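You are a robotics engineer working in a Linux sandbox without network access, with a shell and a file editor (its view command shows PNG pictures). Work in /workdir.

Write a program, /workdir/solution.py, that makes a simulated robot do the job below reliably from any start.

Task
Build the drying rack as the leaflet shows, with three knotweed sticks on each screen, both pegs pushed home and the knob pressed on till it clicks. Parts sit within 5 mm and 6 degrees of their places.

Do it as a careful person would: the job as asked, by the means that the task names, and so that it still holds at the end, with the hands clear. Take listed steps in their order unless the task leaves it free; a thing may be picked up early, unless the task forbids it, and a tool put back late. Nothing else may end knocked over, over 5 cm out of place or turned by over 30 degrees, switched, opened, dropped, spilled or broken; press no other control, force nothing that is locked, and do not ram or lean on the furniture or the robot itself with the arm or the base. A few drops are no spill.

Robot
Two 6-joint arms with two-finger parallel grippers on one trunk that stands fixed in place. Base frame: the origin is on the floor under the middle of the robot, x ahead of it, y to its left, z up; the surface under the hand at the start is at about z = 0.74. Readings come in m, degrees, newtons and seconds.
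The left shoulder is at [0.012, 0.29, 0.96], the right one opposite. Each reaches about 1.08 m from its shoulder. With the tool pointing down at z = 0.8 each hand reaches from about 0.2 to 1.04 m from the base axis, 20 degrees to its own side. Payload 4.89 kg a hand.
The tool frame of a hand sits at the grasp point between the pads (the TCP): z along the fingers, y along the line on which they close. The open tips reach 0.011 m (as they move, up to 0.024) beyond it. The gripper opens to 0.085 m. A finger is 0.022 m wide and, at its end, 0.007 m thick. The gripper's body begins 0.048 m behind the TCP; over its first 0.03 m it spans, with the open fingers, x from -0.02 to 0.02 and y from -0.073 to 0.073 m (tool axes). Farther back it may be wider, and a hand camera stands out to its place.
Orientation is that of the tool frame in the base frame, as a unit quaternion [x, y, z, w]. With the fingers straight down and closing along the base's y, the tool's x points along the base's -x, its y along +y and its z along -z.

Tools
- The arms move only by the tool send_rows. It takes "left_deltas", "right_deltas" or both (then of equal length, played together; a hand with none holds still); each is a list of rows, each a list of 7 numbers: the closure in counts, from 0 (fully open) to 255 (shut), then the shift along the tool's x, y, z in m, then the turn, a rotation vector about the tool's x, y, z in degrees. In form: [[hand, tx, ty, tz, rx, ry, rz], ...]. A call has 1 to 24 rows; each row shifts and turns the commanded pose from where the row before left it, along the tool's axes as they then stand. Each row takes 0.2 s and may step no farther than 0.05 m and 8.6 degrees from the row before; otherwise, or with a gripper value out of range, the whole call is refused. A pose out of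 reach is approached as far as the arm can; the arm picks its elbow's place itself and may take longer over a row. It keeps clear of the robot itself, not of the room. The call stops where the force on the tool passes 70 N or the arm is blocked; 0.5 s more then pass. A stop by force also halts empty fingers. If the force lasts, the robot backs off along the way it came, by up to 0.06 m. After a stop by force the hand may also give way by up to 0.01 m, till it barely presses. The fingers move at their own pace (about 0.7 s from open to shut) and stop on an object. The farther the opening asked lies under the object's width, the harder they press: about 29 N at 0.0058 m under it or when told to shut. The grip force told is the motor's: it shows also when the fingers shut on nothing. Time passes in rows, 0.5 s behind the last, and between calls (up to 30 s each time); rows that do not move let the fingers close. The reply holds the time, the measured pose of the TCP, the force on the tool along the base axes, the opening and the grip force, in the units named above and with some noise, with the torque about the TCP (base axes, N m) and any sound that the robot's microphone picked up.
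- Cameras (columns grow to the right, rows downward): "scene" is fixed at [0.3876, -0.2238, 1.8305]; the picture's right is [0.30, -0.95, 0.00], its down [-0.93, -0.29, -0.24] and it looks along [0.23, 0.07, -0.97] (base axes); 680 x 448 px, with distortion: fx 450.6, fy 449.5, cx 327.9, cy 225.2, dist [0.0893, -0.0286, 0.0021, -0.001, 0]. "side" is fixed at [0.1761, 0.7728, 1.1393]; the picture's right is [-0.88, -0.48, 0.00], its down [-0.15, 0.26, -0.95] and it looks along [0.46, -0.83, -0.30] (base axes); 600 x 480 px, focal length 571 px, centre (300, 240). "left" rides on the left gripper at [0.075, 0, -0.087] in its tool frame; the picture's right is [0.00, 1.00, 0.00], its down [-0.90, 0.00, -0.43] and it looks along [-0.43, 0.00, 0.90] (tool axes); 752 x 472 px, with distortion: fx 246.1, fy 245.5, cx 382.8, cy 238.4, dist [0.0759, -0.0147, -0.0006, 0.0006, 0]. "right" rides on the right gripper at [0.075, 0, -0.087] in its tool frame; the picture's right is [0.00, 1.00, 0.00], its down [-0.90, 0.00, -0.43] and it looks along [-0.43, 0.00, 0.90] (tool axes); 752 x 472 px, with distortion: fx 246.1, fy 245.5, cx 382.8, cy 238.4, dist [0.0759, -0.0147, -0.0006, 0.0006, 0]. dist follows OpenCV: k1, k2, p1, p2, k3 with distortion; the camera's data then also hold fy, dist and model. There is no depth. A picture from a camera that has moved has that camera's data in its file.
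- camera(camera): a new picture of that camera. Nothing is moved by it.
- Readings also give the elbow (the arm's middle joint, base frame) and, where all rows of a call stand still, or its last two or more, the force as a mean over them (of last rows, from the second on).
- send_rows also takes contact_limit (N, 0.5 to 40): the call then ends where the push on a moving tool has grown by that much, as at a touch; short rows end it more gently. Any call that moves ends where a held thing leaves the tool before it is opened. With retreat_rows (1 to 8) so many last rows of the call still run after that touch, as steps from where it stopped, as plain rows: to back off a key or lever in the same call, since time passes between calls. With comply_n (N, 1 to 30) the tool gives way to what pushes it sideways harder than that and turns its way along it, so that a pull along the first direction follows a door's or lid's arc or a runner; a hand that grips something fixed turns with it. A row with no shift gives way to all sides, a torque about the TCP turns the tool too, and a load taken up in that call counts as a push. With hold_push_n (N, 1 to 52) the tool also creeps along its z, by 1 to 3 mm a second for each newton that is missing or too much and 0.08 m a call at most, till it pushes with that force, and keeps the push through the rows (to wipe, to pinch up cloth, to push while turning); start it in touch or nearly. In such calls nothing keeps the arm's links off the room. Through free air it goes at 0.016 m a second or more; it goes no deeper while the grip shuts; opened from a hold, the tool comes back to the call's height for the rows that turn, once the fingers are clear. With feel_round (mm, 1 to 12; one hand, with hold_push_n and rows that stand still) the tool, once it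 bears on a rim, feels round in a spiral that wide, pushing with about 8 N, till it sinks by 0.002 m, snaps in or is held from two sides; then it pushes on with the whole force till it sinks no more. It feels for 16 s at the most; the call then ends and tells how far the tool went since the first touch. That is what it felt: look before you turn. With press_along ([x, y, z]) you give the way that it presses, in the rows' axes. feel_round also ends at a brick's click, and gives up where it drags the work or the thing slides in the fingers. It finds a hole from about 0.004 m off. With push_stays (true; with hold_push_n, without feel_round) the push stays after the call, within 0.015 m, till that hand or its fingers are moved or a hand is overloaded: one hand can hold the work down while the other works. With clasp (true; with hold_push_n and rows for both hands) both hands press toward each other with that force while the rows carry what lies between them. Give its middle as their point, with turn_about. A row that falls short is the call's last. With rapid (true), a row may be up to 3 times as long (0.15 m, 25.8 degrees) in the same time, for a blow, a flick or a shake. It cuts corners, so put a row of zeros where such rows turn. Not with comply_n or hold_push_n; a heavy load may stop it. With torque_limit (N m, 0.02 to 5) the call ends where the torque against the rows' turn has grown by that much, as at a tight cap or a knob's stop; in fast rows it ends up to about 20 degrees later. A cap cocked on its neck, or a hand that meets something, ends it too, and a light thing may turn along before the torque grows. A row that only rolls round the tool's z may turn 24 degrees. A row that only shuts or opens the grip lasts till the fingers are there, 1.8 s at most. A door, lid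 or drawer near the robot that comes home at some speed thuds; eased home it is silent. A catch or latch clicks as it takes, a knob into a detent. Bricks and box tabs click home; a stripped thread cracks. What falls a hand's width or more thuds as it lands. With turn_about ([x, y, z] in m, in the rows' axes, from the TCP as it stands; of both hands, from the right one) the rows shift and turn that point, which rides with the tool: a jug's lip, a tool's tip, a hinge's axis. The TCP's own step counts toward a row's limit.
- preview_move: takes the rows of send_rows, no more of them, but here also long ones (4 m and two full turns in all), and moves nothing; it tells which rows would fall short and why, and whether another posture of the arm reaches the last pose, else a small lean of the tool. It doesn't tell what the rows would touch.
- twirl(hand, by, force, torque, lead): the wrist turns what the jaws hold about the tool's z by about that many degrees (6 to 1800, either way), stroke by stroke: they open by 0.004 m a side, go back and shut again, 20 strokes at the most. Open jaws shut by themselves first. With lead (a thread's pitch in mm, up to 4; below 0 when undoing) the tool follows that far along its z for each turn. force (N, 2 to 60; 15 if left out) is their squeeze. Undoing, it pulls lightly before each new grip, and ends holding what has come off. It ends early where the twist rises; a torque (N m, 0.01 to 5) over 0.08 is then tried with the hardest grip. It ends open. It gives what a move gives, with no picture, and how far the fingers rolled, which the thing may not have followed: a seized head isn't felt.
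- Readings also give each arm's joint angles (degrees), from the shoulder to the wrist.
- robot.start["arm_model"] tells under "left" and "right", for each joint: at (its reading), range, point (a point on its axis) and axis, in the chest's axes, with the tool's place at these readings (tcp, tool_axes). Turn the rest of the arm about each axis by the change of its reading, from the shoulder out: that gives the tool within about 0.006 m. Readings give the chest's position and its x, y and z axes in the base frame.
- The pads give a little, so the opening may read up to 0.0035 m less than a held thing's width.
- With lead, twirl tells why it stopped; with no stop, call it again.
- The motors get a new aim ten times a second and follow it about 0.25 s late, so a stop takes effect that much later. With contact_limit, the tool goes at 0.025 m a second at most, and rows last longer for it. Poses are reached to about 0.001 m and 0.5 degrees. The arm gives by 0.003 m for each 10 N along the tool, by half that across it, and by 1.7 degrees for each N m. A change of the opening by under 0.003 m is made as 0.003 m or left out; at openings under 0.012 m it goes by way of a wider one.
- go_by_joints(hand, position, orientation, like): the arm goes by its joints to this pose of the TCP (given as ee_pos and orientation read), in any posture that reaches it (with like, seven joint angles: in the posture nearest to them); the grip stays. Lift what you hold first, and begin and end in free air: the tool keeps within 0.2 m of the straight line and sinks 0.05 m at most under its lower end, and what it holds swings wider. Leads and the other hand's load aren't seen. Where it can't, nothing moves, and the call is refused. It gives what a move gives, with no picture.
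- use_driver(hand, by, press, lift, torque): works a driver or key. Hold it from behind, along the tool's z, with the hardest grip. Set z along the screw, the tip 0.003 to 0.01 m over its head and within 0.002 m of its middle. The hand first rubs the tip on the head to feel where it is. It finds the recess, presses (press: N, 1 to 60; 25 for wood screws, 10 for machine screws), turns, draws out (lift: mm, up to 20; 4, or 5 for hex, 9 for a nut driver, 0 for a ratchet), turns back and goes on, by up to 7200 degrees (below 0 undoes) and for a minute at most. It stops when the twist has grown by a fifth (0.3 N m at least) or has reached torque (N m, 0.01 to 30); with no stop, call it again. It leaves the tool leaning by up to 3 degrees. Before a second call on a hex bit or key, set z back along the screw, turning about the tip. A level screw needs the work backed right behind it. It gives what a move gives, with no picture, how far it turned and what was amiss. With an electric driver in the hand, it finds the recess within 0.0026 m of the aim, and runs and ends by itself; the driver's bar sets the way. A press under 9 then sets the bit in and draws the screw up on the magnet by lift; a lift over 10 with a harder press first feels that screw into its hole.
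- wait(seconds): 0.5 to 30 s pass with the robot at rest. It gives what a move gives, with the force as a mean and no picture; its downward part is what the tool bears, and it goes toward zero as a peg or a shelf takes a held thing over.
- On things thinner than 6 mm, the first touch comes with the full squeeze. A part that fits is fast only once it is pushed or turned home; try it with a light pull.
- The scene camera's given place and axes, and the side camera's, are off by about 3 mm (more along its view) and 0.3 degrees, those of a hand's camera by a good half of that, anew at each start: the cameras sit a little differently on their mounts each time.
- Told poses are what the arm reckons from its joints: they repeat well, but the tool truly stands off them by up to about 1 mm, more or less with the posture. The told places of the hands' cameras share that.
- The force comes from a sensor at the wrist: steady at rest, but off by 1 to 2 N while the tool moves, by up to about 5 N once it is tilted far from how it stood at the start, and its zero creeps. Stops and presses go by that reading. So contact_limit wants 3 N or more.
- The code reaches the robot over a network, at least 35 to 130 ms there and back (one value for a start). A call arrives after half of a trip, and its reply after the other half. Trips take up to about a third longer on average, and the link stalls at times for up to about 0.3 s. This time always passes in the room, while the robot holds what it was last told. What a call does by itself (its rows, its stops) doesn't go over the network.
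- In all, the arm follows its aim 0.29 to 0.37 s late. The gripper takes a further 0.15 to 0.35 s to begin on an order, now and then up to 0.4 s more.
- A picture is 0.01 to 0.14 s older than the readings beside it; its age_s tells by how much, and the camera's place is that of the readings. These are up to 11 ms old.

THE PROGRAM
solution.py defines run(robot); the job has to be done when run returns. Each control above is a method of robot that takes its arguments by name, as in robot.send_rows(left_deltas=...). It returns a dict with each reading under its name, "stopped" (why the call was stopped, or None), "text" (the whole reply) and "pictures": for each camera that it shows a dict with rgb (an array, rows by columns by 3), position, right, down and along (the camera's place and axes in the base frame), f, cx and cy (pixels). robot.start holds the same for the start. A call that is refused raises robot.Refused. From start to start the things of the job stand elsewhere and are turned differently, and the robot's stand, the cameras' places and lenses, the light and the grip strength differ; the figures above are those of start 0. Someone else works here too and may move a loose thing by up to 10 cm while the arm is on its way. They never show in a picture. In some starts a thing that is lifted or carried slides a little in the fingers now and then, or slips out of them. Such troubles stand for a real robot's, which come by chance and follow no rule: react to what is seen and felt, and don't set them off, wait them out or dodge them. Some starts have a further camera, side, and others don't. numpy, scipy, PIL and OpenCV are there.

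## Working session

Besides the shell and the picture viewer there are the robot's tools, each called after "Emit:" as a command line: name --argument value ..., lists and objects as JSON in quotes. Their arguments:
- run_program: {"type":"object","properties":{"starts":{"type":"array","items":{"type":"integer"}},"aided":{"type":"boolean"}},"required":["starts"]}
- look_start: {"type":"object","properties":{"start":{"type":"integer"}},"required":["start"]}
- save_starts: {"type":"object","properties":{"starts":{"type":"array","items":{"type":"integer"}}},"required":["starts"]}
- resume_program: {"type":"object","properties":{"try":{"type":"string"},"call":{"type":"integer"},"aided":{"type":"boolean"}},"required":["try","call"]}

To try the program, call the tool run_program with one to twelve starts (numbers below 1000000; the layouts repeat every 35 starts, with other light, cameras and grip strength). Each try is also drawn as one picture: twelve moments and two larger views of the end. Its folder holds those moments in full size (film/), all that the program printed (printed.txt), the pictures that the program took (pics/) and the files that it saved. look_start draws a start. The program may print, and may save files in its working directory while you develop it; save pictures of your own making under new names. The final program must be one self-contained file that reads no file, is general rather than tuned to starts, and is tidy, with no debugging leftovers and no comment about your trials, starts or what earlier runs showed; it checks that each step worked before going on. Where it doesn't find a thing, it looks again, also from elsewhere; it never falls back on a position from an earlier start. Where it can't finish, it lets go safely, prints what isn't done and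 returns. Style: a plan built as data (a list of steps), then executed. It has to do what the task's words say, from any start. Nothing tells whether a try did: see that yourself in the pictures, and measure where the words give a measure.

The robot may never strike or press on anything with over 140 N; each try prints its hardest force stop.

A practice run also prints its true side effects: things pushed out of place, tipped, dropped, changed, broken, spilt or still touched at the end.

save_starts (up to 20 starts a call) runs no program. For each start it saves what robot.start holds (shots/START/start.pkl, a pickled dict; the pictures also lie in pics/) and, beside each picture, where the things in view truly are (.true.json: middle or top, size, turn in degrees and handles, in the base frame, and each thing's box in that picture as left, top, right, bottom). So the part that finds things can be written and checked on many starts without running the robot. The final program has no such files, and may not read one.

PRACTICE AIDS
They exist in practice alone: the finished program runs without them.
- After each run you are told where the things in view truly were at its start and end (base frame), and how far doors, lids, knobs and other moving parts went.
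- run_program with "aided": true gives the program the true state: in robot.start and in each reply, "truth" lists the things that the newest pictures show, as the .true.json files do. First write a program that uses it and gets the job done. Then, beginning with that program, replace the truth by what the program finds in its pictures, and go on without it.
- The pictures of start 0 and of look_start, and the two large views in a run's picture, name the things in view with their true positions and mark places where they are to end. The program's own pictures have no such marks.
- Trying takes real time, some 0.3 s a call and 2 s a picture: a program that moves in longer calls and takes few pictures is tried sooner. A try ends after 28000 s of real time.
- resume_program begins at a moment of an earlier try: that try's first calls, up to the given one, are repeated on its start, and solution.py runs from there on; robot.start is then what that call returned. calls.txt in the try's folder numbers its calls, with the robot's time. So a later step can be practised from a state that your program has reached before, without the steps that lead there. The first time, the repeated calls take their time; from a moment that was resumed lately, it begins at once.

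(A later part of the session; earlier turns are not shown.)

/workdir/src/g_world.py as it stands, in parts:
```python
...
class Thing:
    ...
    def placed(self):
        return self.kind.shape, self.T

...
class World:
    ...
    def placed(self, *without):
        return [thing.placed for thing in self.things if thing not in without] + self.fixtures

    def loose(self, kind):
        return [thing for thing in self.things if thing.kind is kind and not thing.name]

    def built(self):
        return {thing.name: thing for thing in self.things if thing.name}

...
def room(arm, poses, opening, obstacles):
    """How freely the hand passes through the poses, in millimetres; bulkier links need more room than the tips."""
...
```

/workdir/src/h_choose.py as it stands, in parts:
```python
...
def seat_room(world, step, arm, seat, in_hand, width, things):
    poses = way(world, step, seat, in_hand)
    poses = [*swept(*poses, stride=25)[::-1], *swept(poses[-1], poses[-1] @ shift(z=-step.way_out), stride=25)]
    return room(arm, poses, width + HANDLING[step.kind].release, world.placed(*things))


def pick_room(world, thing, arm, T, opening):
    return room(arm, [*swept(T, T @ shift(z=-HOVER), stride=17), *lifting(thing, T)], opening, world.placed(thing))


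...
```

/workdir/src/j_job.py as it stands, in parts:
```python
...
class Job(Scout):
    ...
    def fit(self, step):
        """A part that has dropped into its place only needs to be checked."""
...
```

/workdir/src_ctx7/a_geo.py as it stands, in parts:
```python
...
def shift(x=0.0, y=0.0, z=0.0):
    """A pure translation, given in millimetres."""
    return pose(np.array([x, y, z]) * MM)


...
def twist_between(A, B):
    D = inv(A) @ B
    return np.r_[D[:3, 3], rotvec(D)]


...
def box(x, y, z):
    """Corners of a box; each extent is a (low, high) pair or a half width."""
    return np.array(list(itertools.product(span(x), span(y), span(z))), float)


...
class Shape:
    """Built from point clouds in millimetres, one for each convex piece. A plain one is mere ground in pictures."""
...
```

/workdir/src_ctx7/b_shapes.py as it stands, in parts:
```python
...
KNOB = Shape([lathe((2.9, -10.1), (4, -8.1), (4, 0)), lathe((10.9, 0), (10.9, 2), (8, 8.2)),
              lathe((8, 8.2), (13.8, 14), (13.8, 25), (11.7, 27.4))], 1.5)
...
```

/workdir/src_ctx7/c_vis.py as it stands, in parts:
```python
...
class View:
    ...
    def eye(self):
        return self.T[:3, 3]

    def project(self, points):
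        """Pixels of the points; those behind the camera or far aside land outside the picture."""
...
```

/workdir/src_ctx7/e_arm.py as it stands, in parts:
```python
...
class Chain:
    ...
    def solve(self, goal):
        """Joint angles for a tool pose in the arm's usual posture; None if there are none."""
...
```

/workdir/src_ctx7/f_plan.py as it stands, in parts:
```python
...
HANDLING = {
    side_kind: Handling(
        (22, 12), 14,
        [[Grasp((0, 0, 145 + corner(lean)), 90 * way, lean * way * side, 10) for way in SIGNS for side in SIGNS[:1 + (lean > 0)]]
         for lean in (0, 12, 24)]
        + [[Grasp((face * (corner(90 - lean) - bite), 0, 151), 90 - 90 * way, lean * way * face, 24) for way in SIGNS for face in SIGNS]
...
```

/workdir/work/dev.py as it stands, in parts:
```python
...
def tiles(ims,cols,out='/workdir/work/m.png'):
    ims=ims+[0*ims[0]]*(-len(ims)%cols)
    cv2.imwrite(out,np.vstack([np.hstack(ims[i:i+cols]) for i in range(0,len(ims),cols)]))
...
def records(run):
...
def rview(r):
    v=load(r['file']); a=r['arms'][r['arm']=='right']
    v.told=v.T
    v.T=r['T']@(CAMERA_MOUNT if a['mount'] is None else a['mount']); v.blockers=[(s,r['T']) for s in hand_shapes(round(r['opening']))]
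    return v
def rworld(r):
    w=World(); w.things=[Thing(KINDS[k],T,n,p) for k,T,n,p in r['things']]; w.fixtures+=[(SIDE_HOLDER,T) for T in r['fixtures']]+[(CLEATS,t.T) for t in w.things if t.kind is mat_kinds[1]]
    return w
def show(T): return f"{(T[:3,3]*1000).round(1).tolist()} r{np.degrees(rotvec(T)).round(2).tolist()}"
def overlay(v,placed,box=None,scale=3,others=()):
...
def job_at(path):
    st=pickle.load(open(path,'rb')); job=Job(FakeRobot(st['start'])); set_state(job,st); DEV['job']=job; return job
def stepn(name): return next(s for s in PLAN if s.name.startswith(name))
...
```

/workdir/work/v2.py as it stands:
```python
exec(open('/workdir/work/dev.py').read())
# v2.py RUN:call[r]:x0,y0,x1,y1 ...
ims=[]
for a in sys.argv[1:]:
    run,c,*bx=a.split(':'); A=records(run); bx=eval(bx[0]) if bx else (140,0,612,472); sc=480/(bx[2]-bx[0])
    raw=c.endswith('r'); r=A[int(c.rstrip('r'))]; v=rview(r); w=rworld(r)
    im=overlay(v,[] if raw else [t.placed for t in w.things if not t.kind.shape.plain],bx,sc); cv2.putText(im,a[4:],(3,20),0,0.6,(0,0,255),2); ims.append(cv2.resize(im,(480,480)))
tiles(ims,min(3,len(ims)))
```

View /workdir/work/m.png

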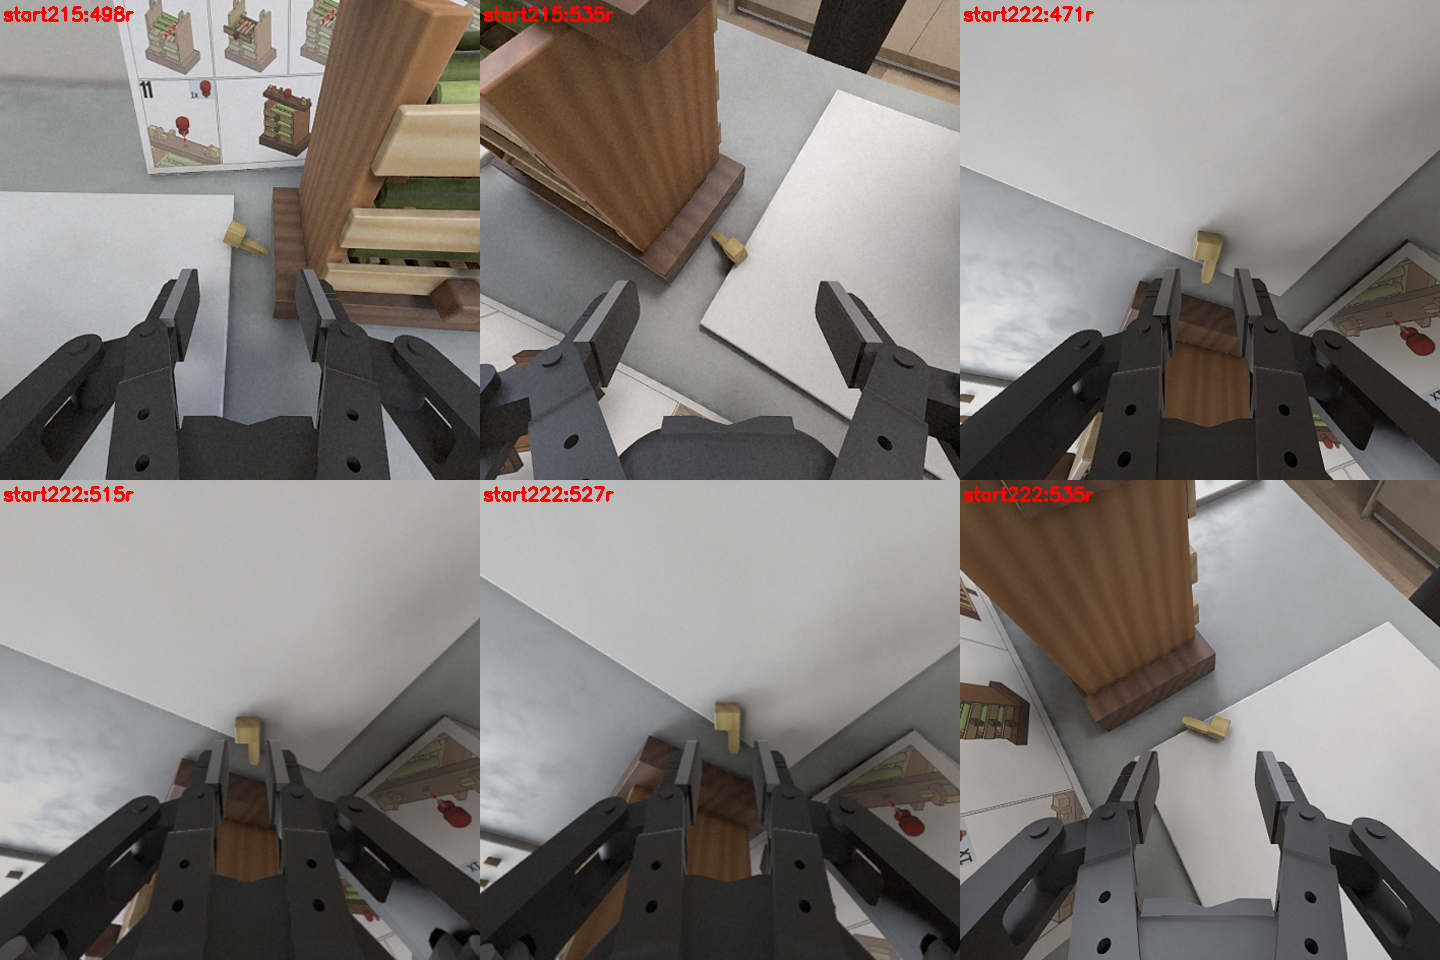

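```bash
cd /workdir; for s in 220 226; do echo == $s; cat runs/029_start$s/printed.txt | head -5; grep -n "STEP\|SETBACK\|DROP\|found\|refit side\|pic" runs/029_start$s/log.txt | awk '/DROP fit the .* side/{f=1} f' | head -36 | cut -c1-170; done
```

```text
== 220
fit the first side: the side has slipped out of the fingers
fit the first side: no side can be taken and set in
fit the first side: no side can be taken and set in
fit the first side: no side can be taken and set in
fit the first side: no side can be taken and set in
62:[37] DROP fit the first side travel 0.78 [686.0, -18.0, 1038.0] thud
64:[38] SETBACK fit the first side the side has slipped out of the fingers
65:[38] STEP fit the first side cpu 52 real 238
69:[44]   pic l told-tool [0.52, -0.48, -0.59] 0.07
71:[47]   pic l told-tool [0.45, -0.48, -0.33] 0.12
73:[50]   pic l told-tool [0.44, -1.17, -0.45] 0.19
77:[56]   pic r told-tool [0.43, -0.36, 0.79] 0.06
79:[59]   pic r told-tool [0.76, -0.35, 0.71] 0.08
81:[62]   pic r told-tool [0.34, -0.27, 1.02] 0.15
83:[65]   pic r told-tool [0.87, -0.43, 0.74] 0.09
85:[68]   pic r told-tool [0.79, -0.62, 0.62] 0.05
87:[68] refit side e0.57 c0.92 n756 at [640.3, -402.8, 774.6] h90.3 d[0.1, -0.8, -0.1] r[-0.1, 0.1, -0.3]
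88:[68] refit side e0.57 c0.92 n756 at [640.3, -402.8, 774.6] h90.3 d[0.1, -0.8, -0.1] r[-0.1, 0.1, -0.3]
89:[68] refit side e0.36 c0.91 n1080 at [639.6, -399.8, 774.8] h-89.0 d[-0.6, 2.2, 0.2] r[-0.5, 1.5, -179.6]
155:[68] found side e0.55 c0.64 n1386 at [686.2, -8.3, 779.2] h135.7
160:[75]   pic l told-tool [0.72, -1.1, -0.71] 0.18
161:[75] refit side e0.61 c0.91 n416 at [686.0, -6.9, 776.2] h-179.4 d[-0.2, 1.3, -3.0] r[0.5, 0.4, 0.1]
162:[75] refit side e0.61 c0.91 n416 at [686.0, -6.9, 776.0] h-163.4 d[-0.2, 1.4, -3.1] r[0.6, 0.4, 0.1]
163:[75] refit side e0.41 c0.87 n421 at [692.9, 143.1, 778.2] h-78.2 d[6.7, 151.3, -0.9] r[0.4, 1.4, -179.9]
166:[75] SETBACK fit the first side no side can be taken and set in
167:[75] STEP fit the first side cpu 86 real 375
169:[78]   pic l told-tool [0.71, -0.69, -0.39] 0.11
171:[81]   pic l told-tool [1.09, -0.27, -0.76] 0.2
173:[84]   pic l told-tool [0.17, -0.73, -0.51] 0.16
177:[90]   pic r told-tool [0.51, -0.64, 0.84] 0.16
179:[93]   pic r told-tool [0.56, -0.68, 0.91] 0.12
181:[96]   pic r told-tool [0.64, -0.65, 0.93] 0.14
183:[99]   pic r told-tool [0.52, -0.79, 0.84] 0.13
185:[102]   pic r told-tool [0.96, -0.18, 0.55] 0.12
187:[102] refit side e0.54 c0.92 n973 at [639.8, -402.9, 773.3] h91.1 d[-0.5, -0.2, -1.5] r[-0.0, -0.1, 0.7]
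188:[102] refit side e0.54 c0.92 n973 at [639.8, -402.9, 773.4] h91.1 d[-0.5, -0.2, -1.4] r[-0.0, -0.1, 0.7]
189:[102] refit side e0.65 c0.91 n547 at [639.8, -401.7, 773.4] h-88.4 d[-0.5, 1.0, -1.3] r[0.1, 0.3, -178.8]
255:[102] refit side e0.59 c0.89 n1267 at [686.4, -7.6, 776.6] h19.2 d[0.4, -0.6, 0.4] r[-0.1, 0.5, -0.1]
256:[102] refit side e0.59 c0.89 n1268 at [686.4, -7.6, 776.6] h17.2 d[0.4, -0.6, 0.4] r[-0.1, 0.5, -0.1]
257:[102] refit side e0.39 c0.81 n1361 at [693.8, 141.6, 773.0] h72.5 d[7.8, 148.5, -3.2] r[0.5, 2.6, 179.8]
263:[109]   pic l told-tool [0.4, -0.86, -0.7] 0.2
== 226
fit the first side: the side has slipped out of the fingers
fit the first side: no side can be taken and set in
fit the first side: no side can be taken and set in
fit the first side: no side can be taken and set in
fit the first side: no side can be taken and set in
62:[37] DROP fit the first side travel 0.51 [831.0, -262.0, 999.0] 
64:[38] SETBACK fit the first side the side has slipped out of the fingers
65:[38] STEP fit the first side cpu 46 real 233
68:[43]   pic l told-tool [0.53, -0.07, -0.35] 0.17
70:[46]   pic l told-tool [0.49, -0.18, -0.77] 0.17
72:[49]   pic l told-tool [0.27, -0.38, -0.49] 0.13
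76:[55]   pic r told-tool [0.67, -0.33, 0.69] 0.12
78:[58]   pic r told-tool [0.45, -0.12, 1.05] 0.09
80:[61]   pic r told-tool [0.86, 0.24, 0.69] 0.09
82:[64]   pic r told-tool [0.5, -0.08, 1.21] 0.06
84:[67]   pic r told-tool [0.79, -0.58, 0.01] 0.08
86:[67] refit side e0.51 c0.93 n1000 at [634.3, -439.0, 774.1] h-89.6 d[-0.7, 1.4, -0.6] r[0.2, -0.1, 0.7]
87:[67] refit side e0.51 c0.93 n1000 at [634.3, -439.0, 774.0] h-89.5 d[-0.7, 1.4, -0.7] r[0.2, -0.1, 0.7]
88:[67] refit side e0.48 c0.93 n619 at [634.5, -441.1, 772.7] h90.0 d[-0.5, -0.7, -2.0] r[0.3, -0.5, -179.8]
154:[67] found side e0.64 c0.65 n833 at [823.9, -196.5, 784.7] h112.5
156:[70]   pic r told-tool [0.33, 0.28, 0.11] 0.07
157:[70] refit side e0.60 c0.91 n330 at [824.1, -197.0, 785.0] h-168.4 d[0.3, -0.4, 0.3] r[-0.4, 0.2, -0.2]
158:[70] refit side e0.60 c0.91 n331 at [824.1, -197.0, 785.0] h-166.5 d[0.3, -0.4, 0.3] r[-0.4, 0.2, -0.2]
159:[70] refit side e0.41 c0.83 n323 at [867.3, -62.1, 784.1] h-135.0 d[43.4, 134.4, -0.6] r[0.6, -0.1, 179.8]
162:[70] SETBACK fit the first side no side can be taken and set in
163:[70] STEP fit the first side cpu 88 real 348
167:[76]   pic l told-tool [0.45, -0.57, -0.08] 0.22
169:[79]   pic l told-tool [0.65, -0.28, -1.04] 0.12
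171:[82]   pic l told-tool [0.45, -0.28, -0.35] 0.2
175:[88]   pic r told-tool [0.63, -0.55, 0.81] 0.15
177:[91]   pic r told-tool [0.59, -0.47, 1.23] 0.09
179:[94]   pic r told-tool [0.44, -0.32, 0.86] 0.1
181:[97]   pic r told-tool [0.52, -0.43, 1.33] 0.12
183:[100]   pic r told-tool [0.58, -0.36, 1.18] 0.11
185:[100] refit side e0.59 c0.88 n877 at [634.5, -439.7, 774.5] h-90.0 d[0.1, -0.3, -0.4] r[-0.2, 0.2, -0.4]
186:[100] refit side e0.59 c0.88 n877 at [634.5, -439.7, 774.5] h-90.0 d[0.1, -0.3, -0.3] r[-0.2, 0.2, -0.4]
187:[100] refit side e0.39 c0.86 n1111 at [634.1, -440.7, 775.7] h89.8 d[-0.3, -1.4, 0.8] r[0.0, 0.3, 179.3]
253:[100] refit side e0.55 c0.93 n941 at [824.0, -197.0, 783.3] h168.8 d[-0.1, -0.0, -1.8] r[0.3, 0.7, 0.3]
254:[100] refit side e0.55 c0.93 n940 at [824.0, -196.9, 783.4] h173.3 d[-0.1, 0.0, -1.6] r[0.2, 0.7, 0.3]
255:[100] refit side e0.37 c0.83 n923 at [864.9, -62.3, 786.5] h62.7 d[40.8, 134.7, 1.5] r[-0.0, 0.8, -179.6]
258:[103]   pic r told-tool [0.41, -1.13, -0.01] 0.14
```

```bash
cd /workdir; python work/v2.py 029_start220:75 029_start220:68 029_start220:109 029_start226:70 029_start226:67 029_start226:103
cat > work/x6.py <<'E'
exec(open('/workdir/work/dev.py').read())
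for run,c in (('029_start220',75),('029_start226',70)):
    job=job_at(f'/workdir/runs/{run}/state_{c}.pkl'); w=job.world
    step=stepn('first side'); th=[t for t in w.loose(side_kind) if t.toppled][0]
    print(run, show(th.T), th.T[:3,:3].round(2).tolist(), 'base', show(w.built()['base'].T))
    H=HANDLING[side_kind]
    for rank,g in enumerate(H.grasps[3:],3):
        for gr in g:
            for arm in job.arms:
                T=th.T@gr.hold
                if T[2,2]>0: continue
                print(rank,gr.camera,gr.lean,np.round(gr.tips,1),arm.name,'toolz',T[:3,2].round(2),'ik',arm.chain.solve(T) is not None,'at',round(room(arm,[T],gr.width+12,w.placed(th)),1),'pick',round(pick_room(w,th,arm,T,gr.width+12),1),
                 'seat',round(seat_room(w,step,arm,np.eye(4),inv(gr.hold),gr.width,[th]),1), 'seat2',round(seat_room(w,stepn('second side'),arm,np.eye(4),inv(gr.hold),gr.width,[th]),1))
E
python work/x6.py
```

```text
029_start220 [686.0, -6.9, 776.2] r[-71.14, -68.13, -71.36] [[-0.0, 1.0, 0.05], [-0.0, -0.05, 1.0], [1.0, 0.0, 0.0]] base [673.4, 3.9, 772.0] r[-0.0, -0.0, -93.87]
3 0 55 [ -1.7   0.  151. ] left toolz [-0.02 -0.57 -0.82] ik True at 1.5 pick -inf seat 1.5 seat2 1.5
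3 0 55 [ -1.7   0.  151. ] right toolz [-0.02 -0.57 -0.82] ik False at -inf pick -inf seat 1.5 seat2 -inf
3 180 -55 [ -1.7   0.  151. ] left toolz [-0.02 -0.57 -0.82] ik True at 1.5 pick -inf seat 1.5 seat2 1.5
3 180 -55 [ -1.7   0.  151. ] right toolz [-0.02 -0.57 -0.82] ik False at -inf pick -inf seat 1.5 seat2 -inf
4 0 45 [ -0.2   0.  151. ] left toolz [-0.03 -0.71 -0.71] ik True at 1.5 pick -inf seat 1.5 seat2 1.5
4 0 45 [ -0.2   0.  151. ] right toolz [-0.03 -0.71 -0.71] ik False at -inf pick -inf seat 1.5 seat2 1.5
4 180 -45 [ -0.2   0.  151. ] left toolz [-0.03 -0.71 -0.71] ik True at 1.5 pick -inf seat 1.5 seat2 1.5
4 180 -45 [ -0.2   0.  151. ] right toolz [-0.03 -0.71 -0.71] ik False at -inf pick -inf seat 1.5 seat2 1.5
5 0 65 [ -3.4   0.  151. ] left toolz [-0.02 -0.42 -0.91] ik True at 1.5 pick -inf seat 1.5 seat2 1.5
5 0 65 [ -3.4   0.  151. ] right toolz [-0.02 -0.42 -0.91] ik False at -inf pick -inf seat 1.5 seat2 -inf
5 180 -65 [ -3.4   0.  151. ] left toolz [-0.02 -0.42 -0.91] ik True at 1.5 pick -inf seat 1.5 seat2 1.5
5 180 -65 [ -3.4   0.  151. ] right toolz [-0.02 -0.42 -0.91] ik False at -inf pick -inf seat 1.5 seat2 -inf
6 0 55 [  2.8   0.  151. ] left toolz [-0.02 -0.57 -0.82] ik True at 1.5 pick -inf seat 1.5 seat2 1.5
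6 0 55 [  2.8   0.  151. ] right toolz [-0.02 -0.57 -0.82] ik False at -inf pick -inf seat 1.5 seat2 -inf
6 180 -55 [  2.8   0.  151. ] left toolz [-0.02 -0.57 -0.82] ik True at 1.5 pick -inf seat 1.5 seat2 1.5
6 180 -55 [  2.8   0.  151. ] right toolz [-0.02 -0.57 -0.82] ik False at -inf pick -inf seat 1.5 seat2 -inf
7 0 45 [  4.3   0.  151. ] left toolz [-0.03 -0.71 -0.71] ik True at 1.5 pick -inf seat 1.5 seat2 1.5
7 0 45 [  4.3   0.  151. ] right toolz [-0.03 -0.71 -0.71] ik False at -inf pick -inf seat 1.5 seat2 1.5
7 180 -45 [  4.3   0.  151. ] left toolz [-0.03 -0.71 -0.71] ik True at 1.5 pick -inf seat 1.5 seat2 1.5
7 180 -45 [  4.3   0.  151. ] right toolz [-0.03 -0.71 -0.71] ik False at -inf pick -inf seat 1.5 seat2 1.5
8 0 65 [  1.1   0.  151. ] left toolz [-0.02 -0.42 -0.91] ik True at 1.5 pick -inf seat 1.5 seat2 1.5
8 0 65 [  1.1   0.  151. ] right toolz [-0.02 -0.42 -0.91] ik False at -inf pick -inf seat 1.5 seat2 -inf
8 180 -65 [  1.1   0.  151. ] left toolz [-0.02 -0.42 -0.91] ik True at 1.5 pick -inf seat 1.5 seat2 1.5
8 180 -65 [  1.1   0.  151. ] right toolz [-0.02 -0.42 -0.91] ik False at -inf pick -inf seat 1.5 seat2 -inf
029_start226 [824.1, -197.0, 785.0] r[-56.02, 77.06, 56.25] [[-0.01, -0.95, 0.3], [-0.0, 0.3, 0.95], [-1.0, 0.01, -0.0]] base [755.8, -99.2, 772.0] r[-0.0, -0.0, -174.08]
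3 0 -55 [  1.7   0.  151. ] left toolz [-0.18 -0.55 -0.82] ik True at 1.5 pick -inf seat -inf seat2 1.5
3 0 -55 [  1.7   0.  151. ] right toolz [-0.18 -0.55 -0.82] ik False at -inf pick -inf seat -inf seat2 -inf
3 180 55 [  1.7   0.  151. ] left toolz [-0.18 -0.55 -0.82] ik True at 1.5 pick -inf seat -inf seat2 1.5
3 180 55 [  1.7   0.  151. ] right toolz [-0.18 -0.55 -0.82] ik False at -inf pick -inf seat -inf seat2 1.5
4 0 -45 [  0.2   0.  151. ] left toolz [-0.22 -0.67 -0.71] ik True at 1.5 pick -inf seat -inf seat2 1.5
4 0 -45 [  0.2   0.  151. ] right toolz [-0.22 -0.67 -0.71] ik False at -inf pick -inf seat -inf seat2 -inf
4 180 45 [  0.2   0.  151. ] left toolz [-0.22 -0.67 -0.71] ik True at 1.5 pick -inf seat -inf seat2 1.5
4 180 45 [  0.2   0.  151. ] right toolz [-0.22 -0.67 -0.71] ik False at -inf pick -inf seat -inf seat2 1.5
5 0 -65 [  3.4   0.  151. ] left toolz [-0.13 -0.4  -0.91] ik True at 1.5 pick -inf seat -inf seat2 1.5
5 0 -65 [  3.4   0.  151. ] right toolz [-0.13 -0.4  -0.91] ik False at -inf pick -inf seat -inf seat2 -inf
5 180 65 [  3.4   0.  151. ] left toolz [-0.13 -0.4  -0.91] ik True at 1.5 pick -inf seat -inf seat2 1.5
5 180 65 [  3.4   0.  151. ] right toolz [-0.13 -0.4  -0.91] ik False at -inf pick -inf seat -inf seat2 1.5
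6 0 -55 [ -2.8   0.  151. ] left toolz [-0.18 -0.55 -0.82] ik True at 1.5 pick -inf seat -inf seat2 1.5
6 0 -55 [ -2.8   0.  151. ] right toolz [-0.18 -0.55 -0.82] ik False at -inf pick -inf seat -inf seat2 -inf
6 180 55 [ -2.8   0.  151. ] left toolz [-0.18 -0.55 -0.82] ik True at 1.5 pick -inf seat -inf seat2 1.5
6 180 55 [ -2.8   0.  151. ] right toolz [-0.18 -0.55 -0.82] ik False at -inf pick -inf seat -inf seat2 1.5
7 0 -45 [ -4.3   0.  151. ] left toolz [-0.22 -0.67 -0.71] ik True at 1.5 pick -inf seat -inf seat2 1.5
7 0 -45 [ -4.3   0.  151. ] right toolz [-0.22 -0.67 -0.71] ik False at -inf pick -inf seat -inf seat2 -inf
7 180 45 [ -4.3   0.  151. ] left toolz [-0.22 -0.67 -0.71] ik True at 1.5 pick -inf seat -inf seat2 1.5
7 180 45 [ -4.3   0.  151. ] right toolz [-0.22 -0.67 -0.71] ik False at -inf pick -inf seat -inf seat2 1.5
8 0 -65 [ -1.1   0.  151. ] left toolz [-0.13 -0.4  -0.91] ik True at 1.5 pick -inf seat -inf seat2 1.5
8 0 -65 [ -1.1   0.  151. ] right toolz [-0.13 -0.4  -0.91] ik False at -inf pick -inf seat -inf seat2 -inf
8 180 65 [ -1.1   0.  151. ] left toolz [-0.13 -0.4  -0.91] ik True at 1.5 pick -inf seat -inf seat2 1.5
8 180 65 [ -1.1   0.  151. ] right toolz [-0.13 -0.4  -0.91] ik False at -inf pick -inf seat -inf seat2 1.5
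```

View /workdir/work/m.png

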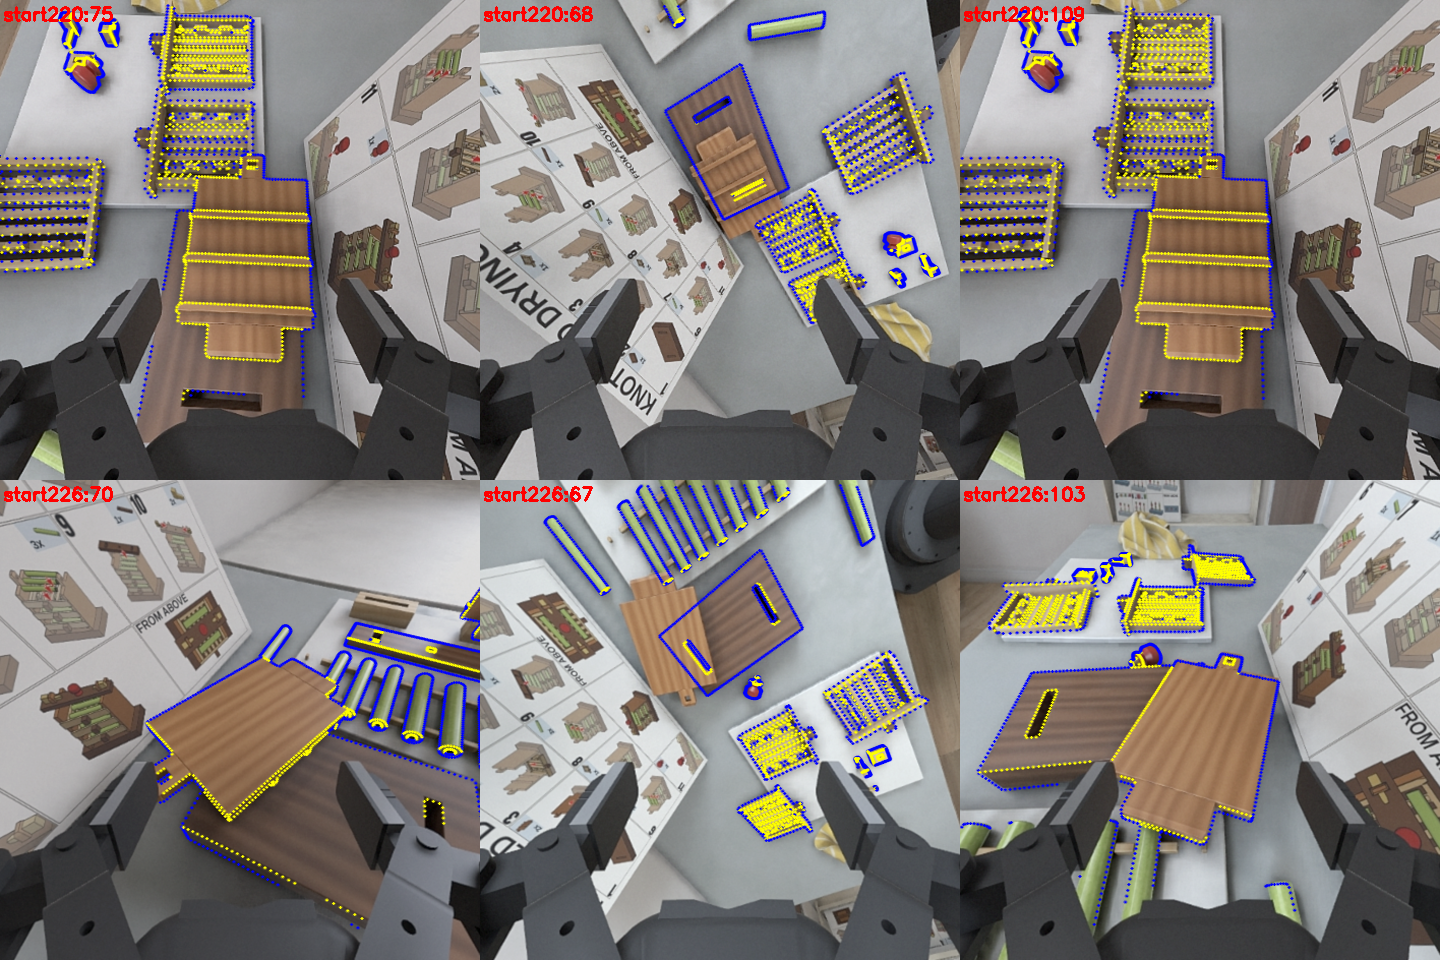

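```bash
cd /workdir; for r in runs/02[4678]_start*; do n=$(basename $r); if grep -q "slipped" $r/log.txt; then echo "== $n: $(tail -1 $r/printed.txt | cut -c1-60)"; grep -B3 "SETBACK.*slipped" $r/log.txt | grep -E "mv|SETBACK" | cut -c1-150; fi; done
```

```text
== 024_start125: The drying rack is built.
[186]   mv r 1 {'contact_limit': 6} t 331.8 [609.1, 202.3, 777.4] err [-0.8, -0.2, -0.7] 0.26 F [1.2, 1.8, -0.4] w 32.3 M [-0.24, 0.11, -0.11] 
[187]   mv r 1  t 333.9 [609.1, 202.3, 777.4] err [-0.5, -0.1, -0.5] 0.08 F [1.3, 2.0, -0.3] w 16.0 M [-0.25, 0.13, -0.12] 
[188]   mv r 2  t 335.1 [609.2, 202.3, 827.6] err [0.1, 0.0, 0.2] 0.0 F [1.5, 1.6, -0.6] w 8.4 M [-0.2, 0.12, -0.1] STOP stopped in row 2 (right hand)
[188] SETBACK fit the top screen the screen has slipped out of the fingers
[277]   mv r 2  t 489.2 [605.5, -469.4, 823.0] err [-0.2, -0.4, 0.2] 0.0 F [0.1, -0.5, -1.4] w 44.0 M [0.05, 0.01, -0.01] 
[278]   mv r 18  t 491.7 [646.5, -379.0, 1001.0] err [-28.1, -222.0, 2.9] 54.73 F [0.0, -0.7, 0.0] w 37.7 M [0.1, 0.02, 0.01] STOP stopped in row 10 (
[278] SETBACK fit the rail the rail has slipped out of the fingers
[301]   mv r 1 {'contact_limit': 6} t 533.2 [639.3, -432.4, 776.9] err [-0.2, 0.1, 0.5] 0.5 F [-0.1, -0.4, 1.5] w 60.3 M [0.01, -0.02, 0.0] 
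[302]   mv r 1  t 535.3 [639.3, -432.5, 776.9] err [-0.2, -0.0, 0.4] 0.3 F [0.1, -0.9, 1.4] w 44.0 M [0.05, -0.02, -0.02] 
[303]   mv r 2  t 536.4 [639.3, -432.7, 826.9] err [0.0, -0.2, 0.0] 0.11 F [-0.1, -0.4, 0.3] w 35.6 M [0.04, 0.01, -0.02] STOP stopped in row 2 (right
[303] SETBACK fit the rail the rail has slipped out of the fingers
== 027_start147: Not done: fit the second side; fit the bottom screen; fit th
[32]   mv r 1 {'contact_limit': 6} t 66.7 [684.6, -539.7, 943.9] err [-0.2, -0.2, -0.5] 0.28 F [0.2, 0.0, 0.7] w 31.7 M [0.02, 0.03, 0.01] 
[33]   mv r 1  t 68.2 [684.6, -539.7, 944.0] err [-0.1, -0.1, -0.2] 0.12 F [0.1, -0.2, 0.7] w 9.9 M [0.06, 0.02, 0.0] 
[34]   mv r 2  t 69.5 [684.1, -539.5, 993.6] err [-0.5, 0.2, -0.4] 0.0 F [-0.1, 0.2, 0.0] w 3.3 M [0.0, 0.0, -0.01] STOP stopped in row 2 (right hand)
[34] SETBACK fit the first side the side has slipped out of the fingers
== 027_start158: The drying rack is built.
[147]   mv r 1 {'contact_limit': 6} t 251.8 [655.5, 190.3, 778.1] err [-0.2, 0.2, -0.2] 0.43 F [0.1, 0.5, 0.9] w 32.0 M [-0.06, 0.06, -0.02] 
[148]   mv r 1  t 253.8 [655.5, 190.3, 778.1] err [-0.1, 0.1, -0.1] 0.28 F [0.5, 0.4, 0.9] w 16.0 M [-0.04, 0.11, -0.01] 
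[149]   mv r 2  t 255.2 [655.5, 190.1, 828.7] err [-0.0, -0.2, 0.6] 0.29 F [1.1, 0.6, -0.3] w 9.9 M [-0.08, 0.09, -0.05] STOP stopped in row 2 (right 
[149] SETBACK fit the middle screen the screen has slipped out of the fingers
== 027_start173: Not done: fit the middle stick of the bottom screen; fit the
== 028_start194: The drying rack is built.
[32]   mv r 1 {'contact_limit': 6} t 67.2 [586.7, -589.5, 944.2] err [0.5, 0.7, -0.3] 0.28 F [-0.2, 0.4, 0.2] w 32.4 M [-0.06, -0.01, 0.02] 
[33]   mv r 1  t 68.7 [586.7, -589.6, 944.2] err [0.3, 0.4, -0.2] 0.18 F [-0.1, 0.0, 0.2] w 10.0 M [-0.13, -0.02, 0.0] 
[34]   mv r 2  t 69.9 [587.0, -589.5, 994.1] err [0.3, 0.1, -0.1] 0.0 F [-0.4, 0.3, -0.3] w 3.2 M [-0.05, -0.05, 0.0] STOP stopped in row 2 (right han
[34] SETBACK fit the first side the side has slipped out of the fingers
== 028_start203: Not done: fit the first peg; push home the first peg; fit th
[108]   mv r 19  t 168.9 [361.5, 178.8, 909.8] err [-49.5, 288.0, 84.6] 0.63 F [0.5, -0.3, -0.1] w 8.8 M [0.03, 0.07, 0.01] STOP stopped in row 7 (rig
[108] SETBACK fit the bottom screen the screen has slipped out of the fingers
[725]   mv l 6  t 1193.3 [360.3, 620.5, 1099.8] err [0.3, 0.5, -0.2] 0.23 F [-0.1, -0.3, 0.4] w 85.1 M [0.06, -0.04, 0.0] 
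[727]   mv r 24  t 1195.7 [518.4, -608.3, 1121.7] err [-145.0, -541.7, 14.2] 59.16 F [-2.1, 0.6, 0.1] w 6.8 M [-0.08, -0.32, -0.04] STOP stopped in ro
[727] SETBACK fit the first peg the peg has slipped out of the fingers
```

```bash
cd /workdir; for r in runs/02[678]_start*; do n=$(basename $r); echo "== $n: $(tail -1 $r/printed.txt | cut -c1-60)"; grep "SETBACK" $r/log.txt | cut -d' ' -f3- | uniq -c | head -6 | cut -c1-150; done
```

```text
== 026_start106: The drying rack is built.
      1 fit the front stick of the bottom screen the fingers met something on their way
== 026_start109: The drying rack is built.
== 026_start111: The drying rack is built.
      1 fit the back stick of the top screen the stick is not in its place
      1 fit the second peg no peg can be taken and set in
      1 fit the knob the fingers have no room at the knob
== 026_start118: The drying rack is built.
== 026_start121: The drying rack is built.
      1 fit the back stick of the middle screen a pose is out of reach
      1 fit the back stick of the top screen the fingers have no room at the stick
      1 fit the back stick of the top screen the fingers met something on their way
== 026_start122: The drying rack is built.
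      1 fit the first side the rack is not where it was
== 026_start130: The drying rack is built.
      6 fit the top screen the rack is not where it was
== 026_start154: Not done: fit the back stick of the top screen; fit the rail
      7 fit the back stick of the top screen no stick can be taken and set in
== 027_start143: The drying rack is built.
== 027_start145: Not done: fit the rail; fit the first peg; push home the fir
      1 fit the rail the fingers met something on their way
      1 fit the rail the rail is not where it was
      5 fit the rail the fingers met something on their way
== 027_start147: Not done: fit the second side; fit the bottom screen; fit th
      1 fit the first side the side has slipped out of the fingers
      7 fit the second side no side was found
== 027_start148: The drying rack is built.
      1 fit the rail the rail was not gripped
      1 fit the rail the rail is not where it was
== 027_start149: The drying rack is built.
      1 fit the second peg the peg was not gripped
      1 fit the second peg the peg is not where it was
== 027_start150: The drying rack is built.
== 027_start151: The drying rack is built.
== 027_start152: The drying rack is built.
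      1 fit the first peg the peg is not where it was
      1 fit the knob the knob sits badly in the fingers
== 027_start155: Not done: fit the first peg; push home the first peg; fit th
      1 push home the first peg the peg is not in its place
      2 fit the first peg the peg does not go in
      5 fit the first peg the peg is not where it was
== 027_start158: The drying rack is built.
      1 fit the middle screen the screen has slipped out of the fingers
== 027_start171: The drying rack is built.
      6 fit the first side the side does not go in
      1 fit the top screen stopped on the way (out of reach)
== 027_start173: Not done: fit the middle stick of the bottom screen; fit the
      7 fit the middle stick of the bottom screen the stick sits badly in the fingers
== 028_start194: The drying rack is built.
      1 fit the first side the side has slipped out of the fingers
== 028_start196: Not done: fit the first side; fit the second side; fit the b
      1 fit the first side the rack is not where it was
      1 fit the first side no free way was found
      8 fit the first side the rack is not where it was
== 028_start197: The drying rack is built.
== 028_start198: The drying rack is built.
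== 028_start199: The drying rack is built.
== 028_start201: The drying rack is built.
== 028_start202: The drying rack is built.
      1 fit the second peg stopped on the way (out of reach)
== 028_start203: Not done: fit the first peg; push home the first peg; fit th
      1 fit the bottom screen the screen has slipped out of the fingers
      1 fit the bottom screen the screen is not where it was
      1 fit the top screen the screen is not where it was
      1 fit the first peg the peg does not go in
      2 fit the first peg a pose is out of reach
      1 fit the first peg the rack is not where it was
== 028_start204: The drying rack is built.
== 028_start205: The drying rack is built.
== 028_start207: The drying rack is built.
== 028_start209: The drying rack is built.
      1 fit the middle screen the screen is not where it was
```

```bash
cd /workdir; cat work/x4.py work/x5.py; python work/x4.py
```

```text
import re,glob,collections,numpy as np,sys
S=collections.defaultdict(list)
for f in sorted(glob.glob(sys.argv[1] if len(sys.argv)>1 else '/workdir/runs/02[6789]_start*/log.txt')):
    step='';cur=None;ch=''
    for l in open(f):
        if ' STEP ' in l: step=l.split(' STEP ')[1].split(' cpu')[0]; cur=None
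        if '] choice' in l and 'rank' in l: ch=l.split('rank')[1].split('spin')[0]
        m=re.search(r'\] seated \[(.*)\]',l)
        if m:
            d=np.linalg.norm([float(x) for x in m[1].split()[:3]])
            if cur is None: cur=[]; S[re.sub(r'(first|second|front|back|middle(?= stick)) ','',step)].append((f.split('/')[-2][-3:],ch,cur))
            cur.append(round(d,1))
for k,v in S.items():
    print(k.ljust(40),len(v),dict(collections.Counter(len(c) for _,_,c in v)))
print([(a,b,[float(x) for x in c]) for a,b,c in S['fit the knob']])
print([(a,b,[float(x) for x in c]) for a,b,c in S['fit the peg'] if len(c)>1])
exec(open('/workdir/work/dev.py').read())
ims=[]
for run in sorted(glob.glob('/workdir/runs/02[789]_start*')):
    run=run.split('/')[-1]
    if run[-3:] not in sys.argv[1:]: continue
    A=records(run); cs=sorted(A); n=0
    for c,c2 in zip(cs,cs[1:]):
        r=A[c]; a=r['arms'][r['arm']=='right']; w=rworld(A[c2]); b=w.built()
        if a['load'] is None or 'second peg' not in b: continue
        if np.linalg.norm((r['T']@a['in_hand'])[:2,3]-b['base'].T[:2,3])>0.02: continue
        n+=1
        if n>2: break
        v=rview(r); K=r['T']@A[c2]['arms'][r['arm']=='right']['in_hand']
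        p=(v.project(b['rail'].T[:3,3]+0.012*Z)*0.5+0.5*v.project(K[:3,3])).astype(int)
        bx=(p[0]-45,p[1]-45,p[0]+45,p[1]+45)
        im=overlay(v,[b['rail'].placed,(KNOB,K)],bx,300/90); cv2.putText(im,run[-3:]+' '+str(c),(3,16),0,0.5,(0,0,255),1); ims.append(im)
tiles(ims,4)
fit the side                             82 {1: 66, 2: 9, 6: 6, 3: 1}
fit the bottom screen                    36 {1: 36}
fit the stick of the bottom screen       110 {1: 107, 6: 3}
fit the middle screen                    34 {1: 34}
fit the stick of the middle screen       102 {1: 102}
fit the top screen                       34 {1: 34}
fit the stick of the top screen          102 {1: 102}
fit the rail                             31 {1: 31}
fit the peg                              64 {1: 55, 2: 3, 4: 1, 6: 5}
fit the knob                             30 {1: 27, 3: 1, 6: 1, 2: 1}
make room round the base                 4 {1: 4}
[('106', '', [1.5]), ('109', '', [2.2]), ('111', '', [1.4]), ('118', '', [2.1]), ('121', '', [1.5]), ('122', '', [2.0]), ('130', '', [1.4]), ('143', '', [1.5]), ('148', '', [2.6]), ('149', '', [2.6]), ('150', '', [2.6]), ('151', '', [2.0]), ('152', '', [10.4, 10.3, 1.6]), ('158', '', [1.7]), ('171', '', [2.0]), ('194', ' 16 0 48 ', [10.3, 10.2, 10.5, 10.6, 10.5, 2.5]), ('197', ' 0 0 15 ', [1.3]), ('198', ' 3 0 -82 ', [2.3]), ('199', ' 4 0 48 ', [1.6]), ('201', ' 0 0 15 ', [2.4]), ('202', ' 3 0 -82 ', [2.9]), ('204', ' 4 0 48 ', [1.6]), ('205', ' 0 0 15 ', [2.8]), ('207', ' 0 0 15 ', [1.6]), ('209', ' 4 0 48 ', [1.7]), ('210', ' 15 0 -82 ', [8.9]), ('210', ' 3 0 -82 ', [0.6]), ('210', ' 3 0 -82 ', [0.6, 8.4]), ('230', ' 7 0 60 ', [2.0]), ('230', ' 0 0 15 ', [0.5])]
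[('111', '', [0.7, 0.3]), ('149', '', [5.6, 3.6, 4.7, 1.6]), ('155', '', [5.6, 0.8]), ('155', '', [14.7, 13.5, 14.0, 15.2, 12.6, 14.7]), ('155', '', [13.5, 15.1, 13.4, 15.2, 13.6, 14.2]), ('158', '', [5.8, 2.1]), ('203', ' 0 180 10 ', [7.5, 9.6, 7.8, 8.3, 7.9, 8.4]), ('203', ' 8 0 0 ', [9.4, 11.2, 10.4, 9.5, 9.3, 9.3]), ('203', ' 8 0 0 ', [9.4, 9.2, 9.1, 8.7, 7.9, 9.1])]
```

```bash
cd /workdir; cp -r src src_ctx8; cat > work/x7.py <<'E'
exec(open('/workdir/work/dev.py').read())
HOLE=Shape([box(4.4,4.4,(-0.1,0))],0.8)
ims=[]
for run in sorted(glob.glob('/workdir/runs/02[6789]_start*')):
    run=run.split('/')[-1]
    A=records(run); cs=sorted(A); n=0
    for c,c2 in zip(cs,cs[1:]):
        r=A[c]; a=r['arms'][r['arm']=='right']; w=rworld(A[c2]); b=w.built()
        if a['load'] is None or 'second peg' not in b: continue
        K=r['T']@A[c2]['arms'][r['arm']=='right']['in_hand']
        top=b['rail'].T@shift(z=12)
        if np.linalg.norm(K[:2,3]-top[:2,3])>0.02 or K[2,3]-top[2,3]>0.025: continue
        n+=1
        if n>(6 if run[-3:] in ('194','152','210') else 1): break
        v=rview(r); v.blockers.append((KNOB,K))
        f=fit([(HOLE,top)],[v],[],(1.5,1.5,0.01,0.01,0.01,0.01),top,darkness)
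        d=(inv(r['T'])[:3,:3]@(f.T[:3,3]-top[:3,3]))*1000
        print(run,c,'hole moved (rail axes)',(twist_between(top,f.T)[:3]*1000).round(1),'tool axes',d.round(1),'e %.2f n %d'%(f.edges,f.count),'pin-hole',((inv(f.T)@K)[:3,3]*1000).round(1))
        if run[-3:] not in sys.argv[1:] or n>2: continue
        p=(v.project(top[:3,3])*0.6+0.4*v.project(K[:3,3])).astype(int)
        bx=(p[0]-36,p[1]-36,p[0]+36,p[1]+36); v.blockers.pop()
        im=overlay(v,[(HOLE,f.T),(KNOB,K)],bx,5); cv2.putText(im,run[-3:]+' '+str(c),(3,16),0,0.5,(0,0,255),1); ims.append(im)
tiles(ims,4)
E
python work/x7.py 152 194 197 198 199 210 106 148 201
```

```text
026_start106 412 hole moved (rail axes) [ 0.1  0.  -0. ] tool axes [0.  0.1 0. ] e 0.84 n 38 pin-hole [-0.   0.3 14.7]
026_start109 409 hole moved (rail axes) [-0.1  0.  -0. ] tool axes [ 0.  -0.1  0.1] e 0.64 n 52 pin-hole [-0.1 -0.3 15.7]
026_start111 502 hole moved (rail axes) [-0.   0.3  0. ] tool axes [-0.2  0.   0.2] e 0.87 n 53 pin-hole [ 0.5 -0.1 13.9]
026_start118 404 hole moved (rail axes) [ 0.1 -0.  -0. ] tool axes [ 0.  -0.1  0. ] e 0.87 n 40 pin-hole [-0.  -0.4 15.6]
026_start121 441 hole moved (rail axes) [0.1 0.3 0. ] tool axes [-0.2 -0.1  0.2] e 0.91 n 57 pin-hole [-0.6 -0.6 15.1]
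026_start122 461 hole moved (rail axes) [ 0.3 -0.1 -0. ] tool axes [ 0.1 -0.3 -0. ] e 0.86 n 41 pin-hole [-0.  -0.3 14.9]
026_start130 541 hole moved (rail axes) [ 0.2 -0.1  0. ] tool axes [ 0.1 -0.2 -0.1] e 0.91 n 57 pin-hole [-0.5 -0.1 14.9]
027_start143 402 hole moved (rail axes) [ 0.1 -0.1 -0. ] tool axes [ 0.1 -0.1 -0. ] e 0.83 n 42 pin-hole [-0.2  0.1 14.7]
027_start148 453 hole moved (rail axes) [ 0.2  0.  -0. ] tool axes [-0.   0.2 -0.1] e 0.79 n 49 pin-hole [ 0.1  0.  15.3]
027_start149 461 hole moved (rail axes) [ 0.3 -0.1 -0. ] tool axes [-0.   0.2 -0.2] e 0.67 n 53 pin-hole [-0.4  0.6 14.9]
027_start150 419 hole moved (rail axes) [ 0.2 -0.1 -0. ] tool axes [-0.   0.1 -0.2] e 0.73 n 53 pin-hole [ 0.5  0.1 15.3]
027_start151 391 hole moved (rail axes) [-0.2  0.  -0. ] tool axes [-0.   0.2  0. ] e 0.89 n 57 pin-hole [ 0.1  0.  15.2]
027_start152 437 hole moved (rail axes) [-1.1 -0.4 -0. ] tool axes [ 0.  -1.1  0.1] e 0.68 n 45 pin-hole [ 1.3 -0.2 15.5]
027_start152 461 hole moved (rail axes) [-0.1  0.3  0. ] tool axes [-0.2  0.1  0.2] e 0.84 n 57 pin-hole [ 0.5 -0.3 14.7]
027_start152 465 hole moved (rail axes) [-0.   0.1  0. ] tool axes [-0.1  0.   0.1] e 0.85 n 57 pin-hole [-0.3  0.7 14.8]
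027_start152 469 hole moved (rail axes) [0.1 0.4 0. ] tool axes [-0.3 -0.1  0.3] e 0.85 n 57 pin-hole [-0.3  2.  15.1]
027_start158 431 hole moved (rail axes) [ 0.2  0.1 -0. ] tool axes [-0.1 -0.2  0. ] e 0.84 n 41 pin-hole [-1.3 -0.5 15.4]
027_start171 723 hole moved (rail axes) [0.2 0.3 0. ] tool axes [-0.3 -0.2  0.1] e 0.83 n 41 pin-hole [ 0.1 -0.5 15. ]
028_start194 454 hole moved (rail axes) [ 0.4 -0.1 -0. ] tool axes [ 0.1 -0.4 -0.1] e 0.90 n 57 pin-hole [-0.8 -0.1 14.8]
028_start194 458 hole moved (rail axes) [ 0.2 -0.  -0. ] tool axes [ 0.  -0.2 -0. ] e 0.88 n 57 pin-hole [-0.2  1.  15.1]
028_start194 462 hole moved (rail axes) [ 0.4 -0.1 -0. ] tool axes [ 0.1 -0.4 -0.1] e 0.90 n 57 pin-hole [-1.1  0.1 14.8]
028_start194 466 hole moved (rail axes) [ 0.3  0.  -0. ] tool axes [-0.  -0.3  0. ] e 0.90 n 57 pin-hole [ 1.3  0.6 14.4]
028_start194 470 hole moved (rail axes) [ 0.1  0.2 -0. ] tool axes [-0.1 -0.1  0.1] e 0.90 n 57 pin-hole [ 0.  -0.1 14.5]
028_start194 474 hole moved (rail axes) [ 0.3  0.2 -0. ] tool axes [-0.1 -0.3  0.1] e 0.90 n 57 pin-hole [-0.3  1.4 14.4]
028_start197 404 hole moved (rail axes) [0.1 0.1 0. ] tool axes [-0.1 -0.1  0. ] e 0.86 n 38 pin-hole [-0.2 -0.3 14.6]
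028_start198 403 hole moved (rail axes) [-0.1 -0.1 -0. ] tool axes [-0.  -0.  -0.1] e 0.72 n 48 pin-hole [ 0.3  0.  14.7]
028_start199 401 hole moved (rail axes) [ 0.2  0.2 -0. ] tool axes [-0.1 -0.2  0.1] e 0.84 n 57 pin-hole [-0.3 -0.4 14.6]
028_start201 413 hole moved (rail axes) [ 0.5 -0.1 -0. ] tool axes [ 0.1 -0.5 -0. ] e 0.87 n 42 pin-hole [-0.4  0.1 14.7]
028_start202 440 hole moved (rail axes) [0.1 0.1 0. ] tool axes [0.  0.1 0.2] e 0.78 n 44 pin-hole [ 0.1 -0.4 14.3]
028_start204 409 hole moved (rail axes) [-0.2  0.2 -0. ] tool axes [-0.1  0.2  0.1] e 0.87 n 57 pin-hole [-0.2  0.4 15. ]
028_start205 410 hole moved (rail axes) [0.1 0.3 0. ] tool axes [-0.3 -0.1  0.1] e 0.84 n 41 pin-hole [-0.5 -0.1 14.8]
028_start207 413 hole moved (rail axes) [ 0.1  0.1 -0. ] tool axes [-0.1 -0.1  0. ] e 0.82 n 41 pin-hole [-0.4 -0.6 15. ]
028_start209 452 hole moved (rail axes) [ 0.2  0.2 -0. ] tool axes [-0.2 -0.2  0.2] e 0.87 n 57 pin-hole [-0.5 -0.6 15.2]
029_start210 546 hole moved (rail axes) [-1.6 -0.   0. ] tool axes [ 0.1 -1.5  0.7] e 0.64 n 49 pin-hole [ 2.1 -0.3 14.8]
029_start210 550 hole moved (rail axes) [-1.6 -0.1  0. ] tool axes [ 0.1 -1.4  0.6] e 0.66 n 55 pin-hole [ 1.2  0.6 15.6]
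029_start210 601 hole moved (rail axes) [-1.4 -0.   0. ] tool axes [ 0.1 -1.3  0.6] e 0.67 n 50 pin-hole [ 1.9 -0.1 15.9]
029_start210 627 hole moved (rail axes) [-1.4 -0.   0. ] tool axes [ 0.1 -1.3  0.6] e 0.68 n 46 pin-hole [ 2.6  0.4 15.1]
029_start210 684 hole moved (rail axes) [-1.4 -0.1  0. ] tool axes [ 0.1 -1.3  0.5] e 0.60 n 50 pin-hole [ 1.8  0.7 14.3]
029_start210 688 hole moved (rail axes) [-1.2 -0.1 -0. ] tool axes [ 0.  -1.1  0.4] e 0.66 n 61 pin-hole [ 1.7  0.5 18.2]
029_start230 586 hole moved (rail axes) [ 0.  -1.1  0. ] tool axes [ 0.1 -0.  -1.1] e 0.03 n 57 pin-hole [-0.9  1.1 14.3]
```

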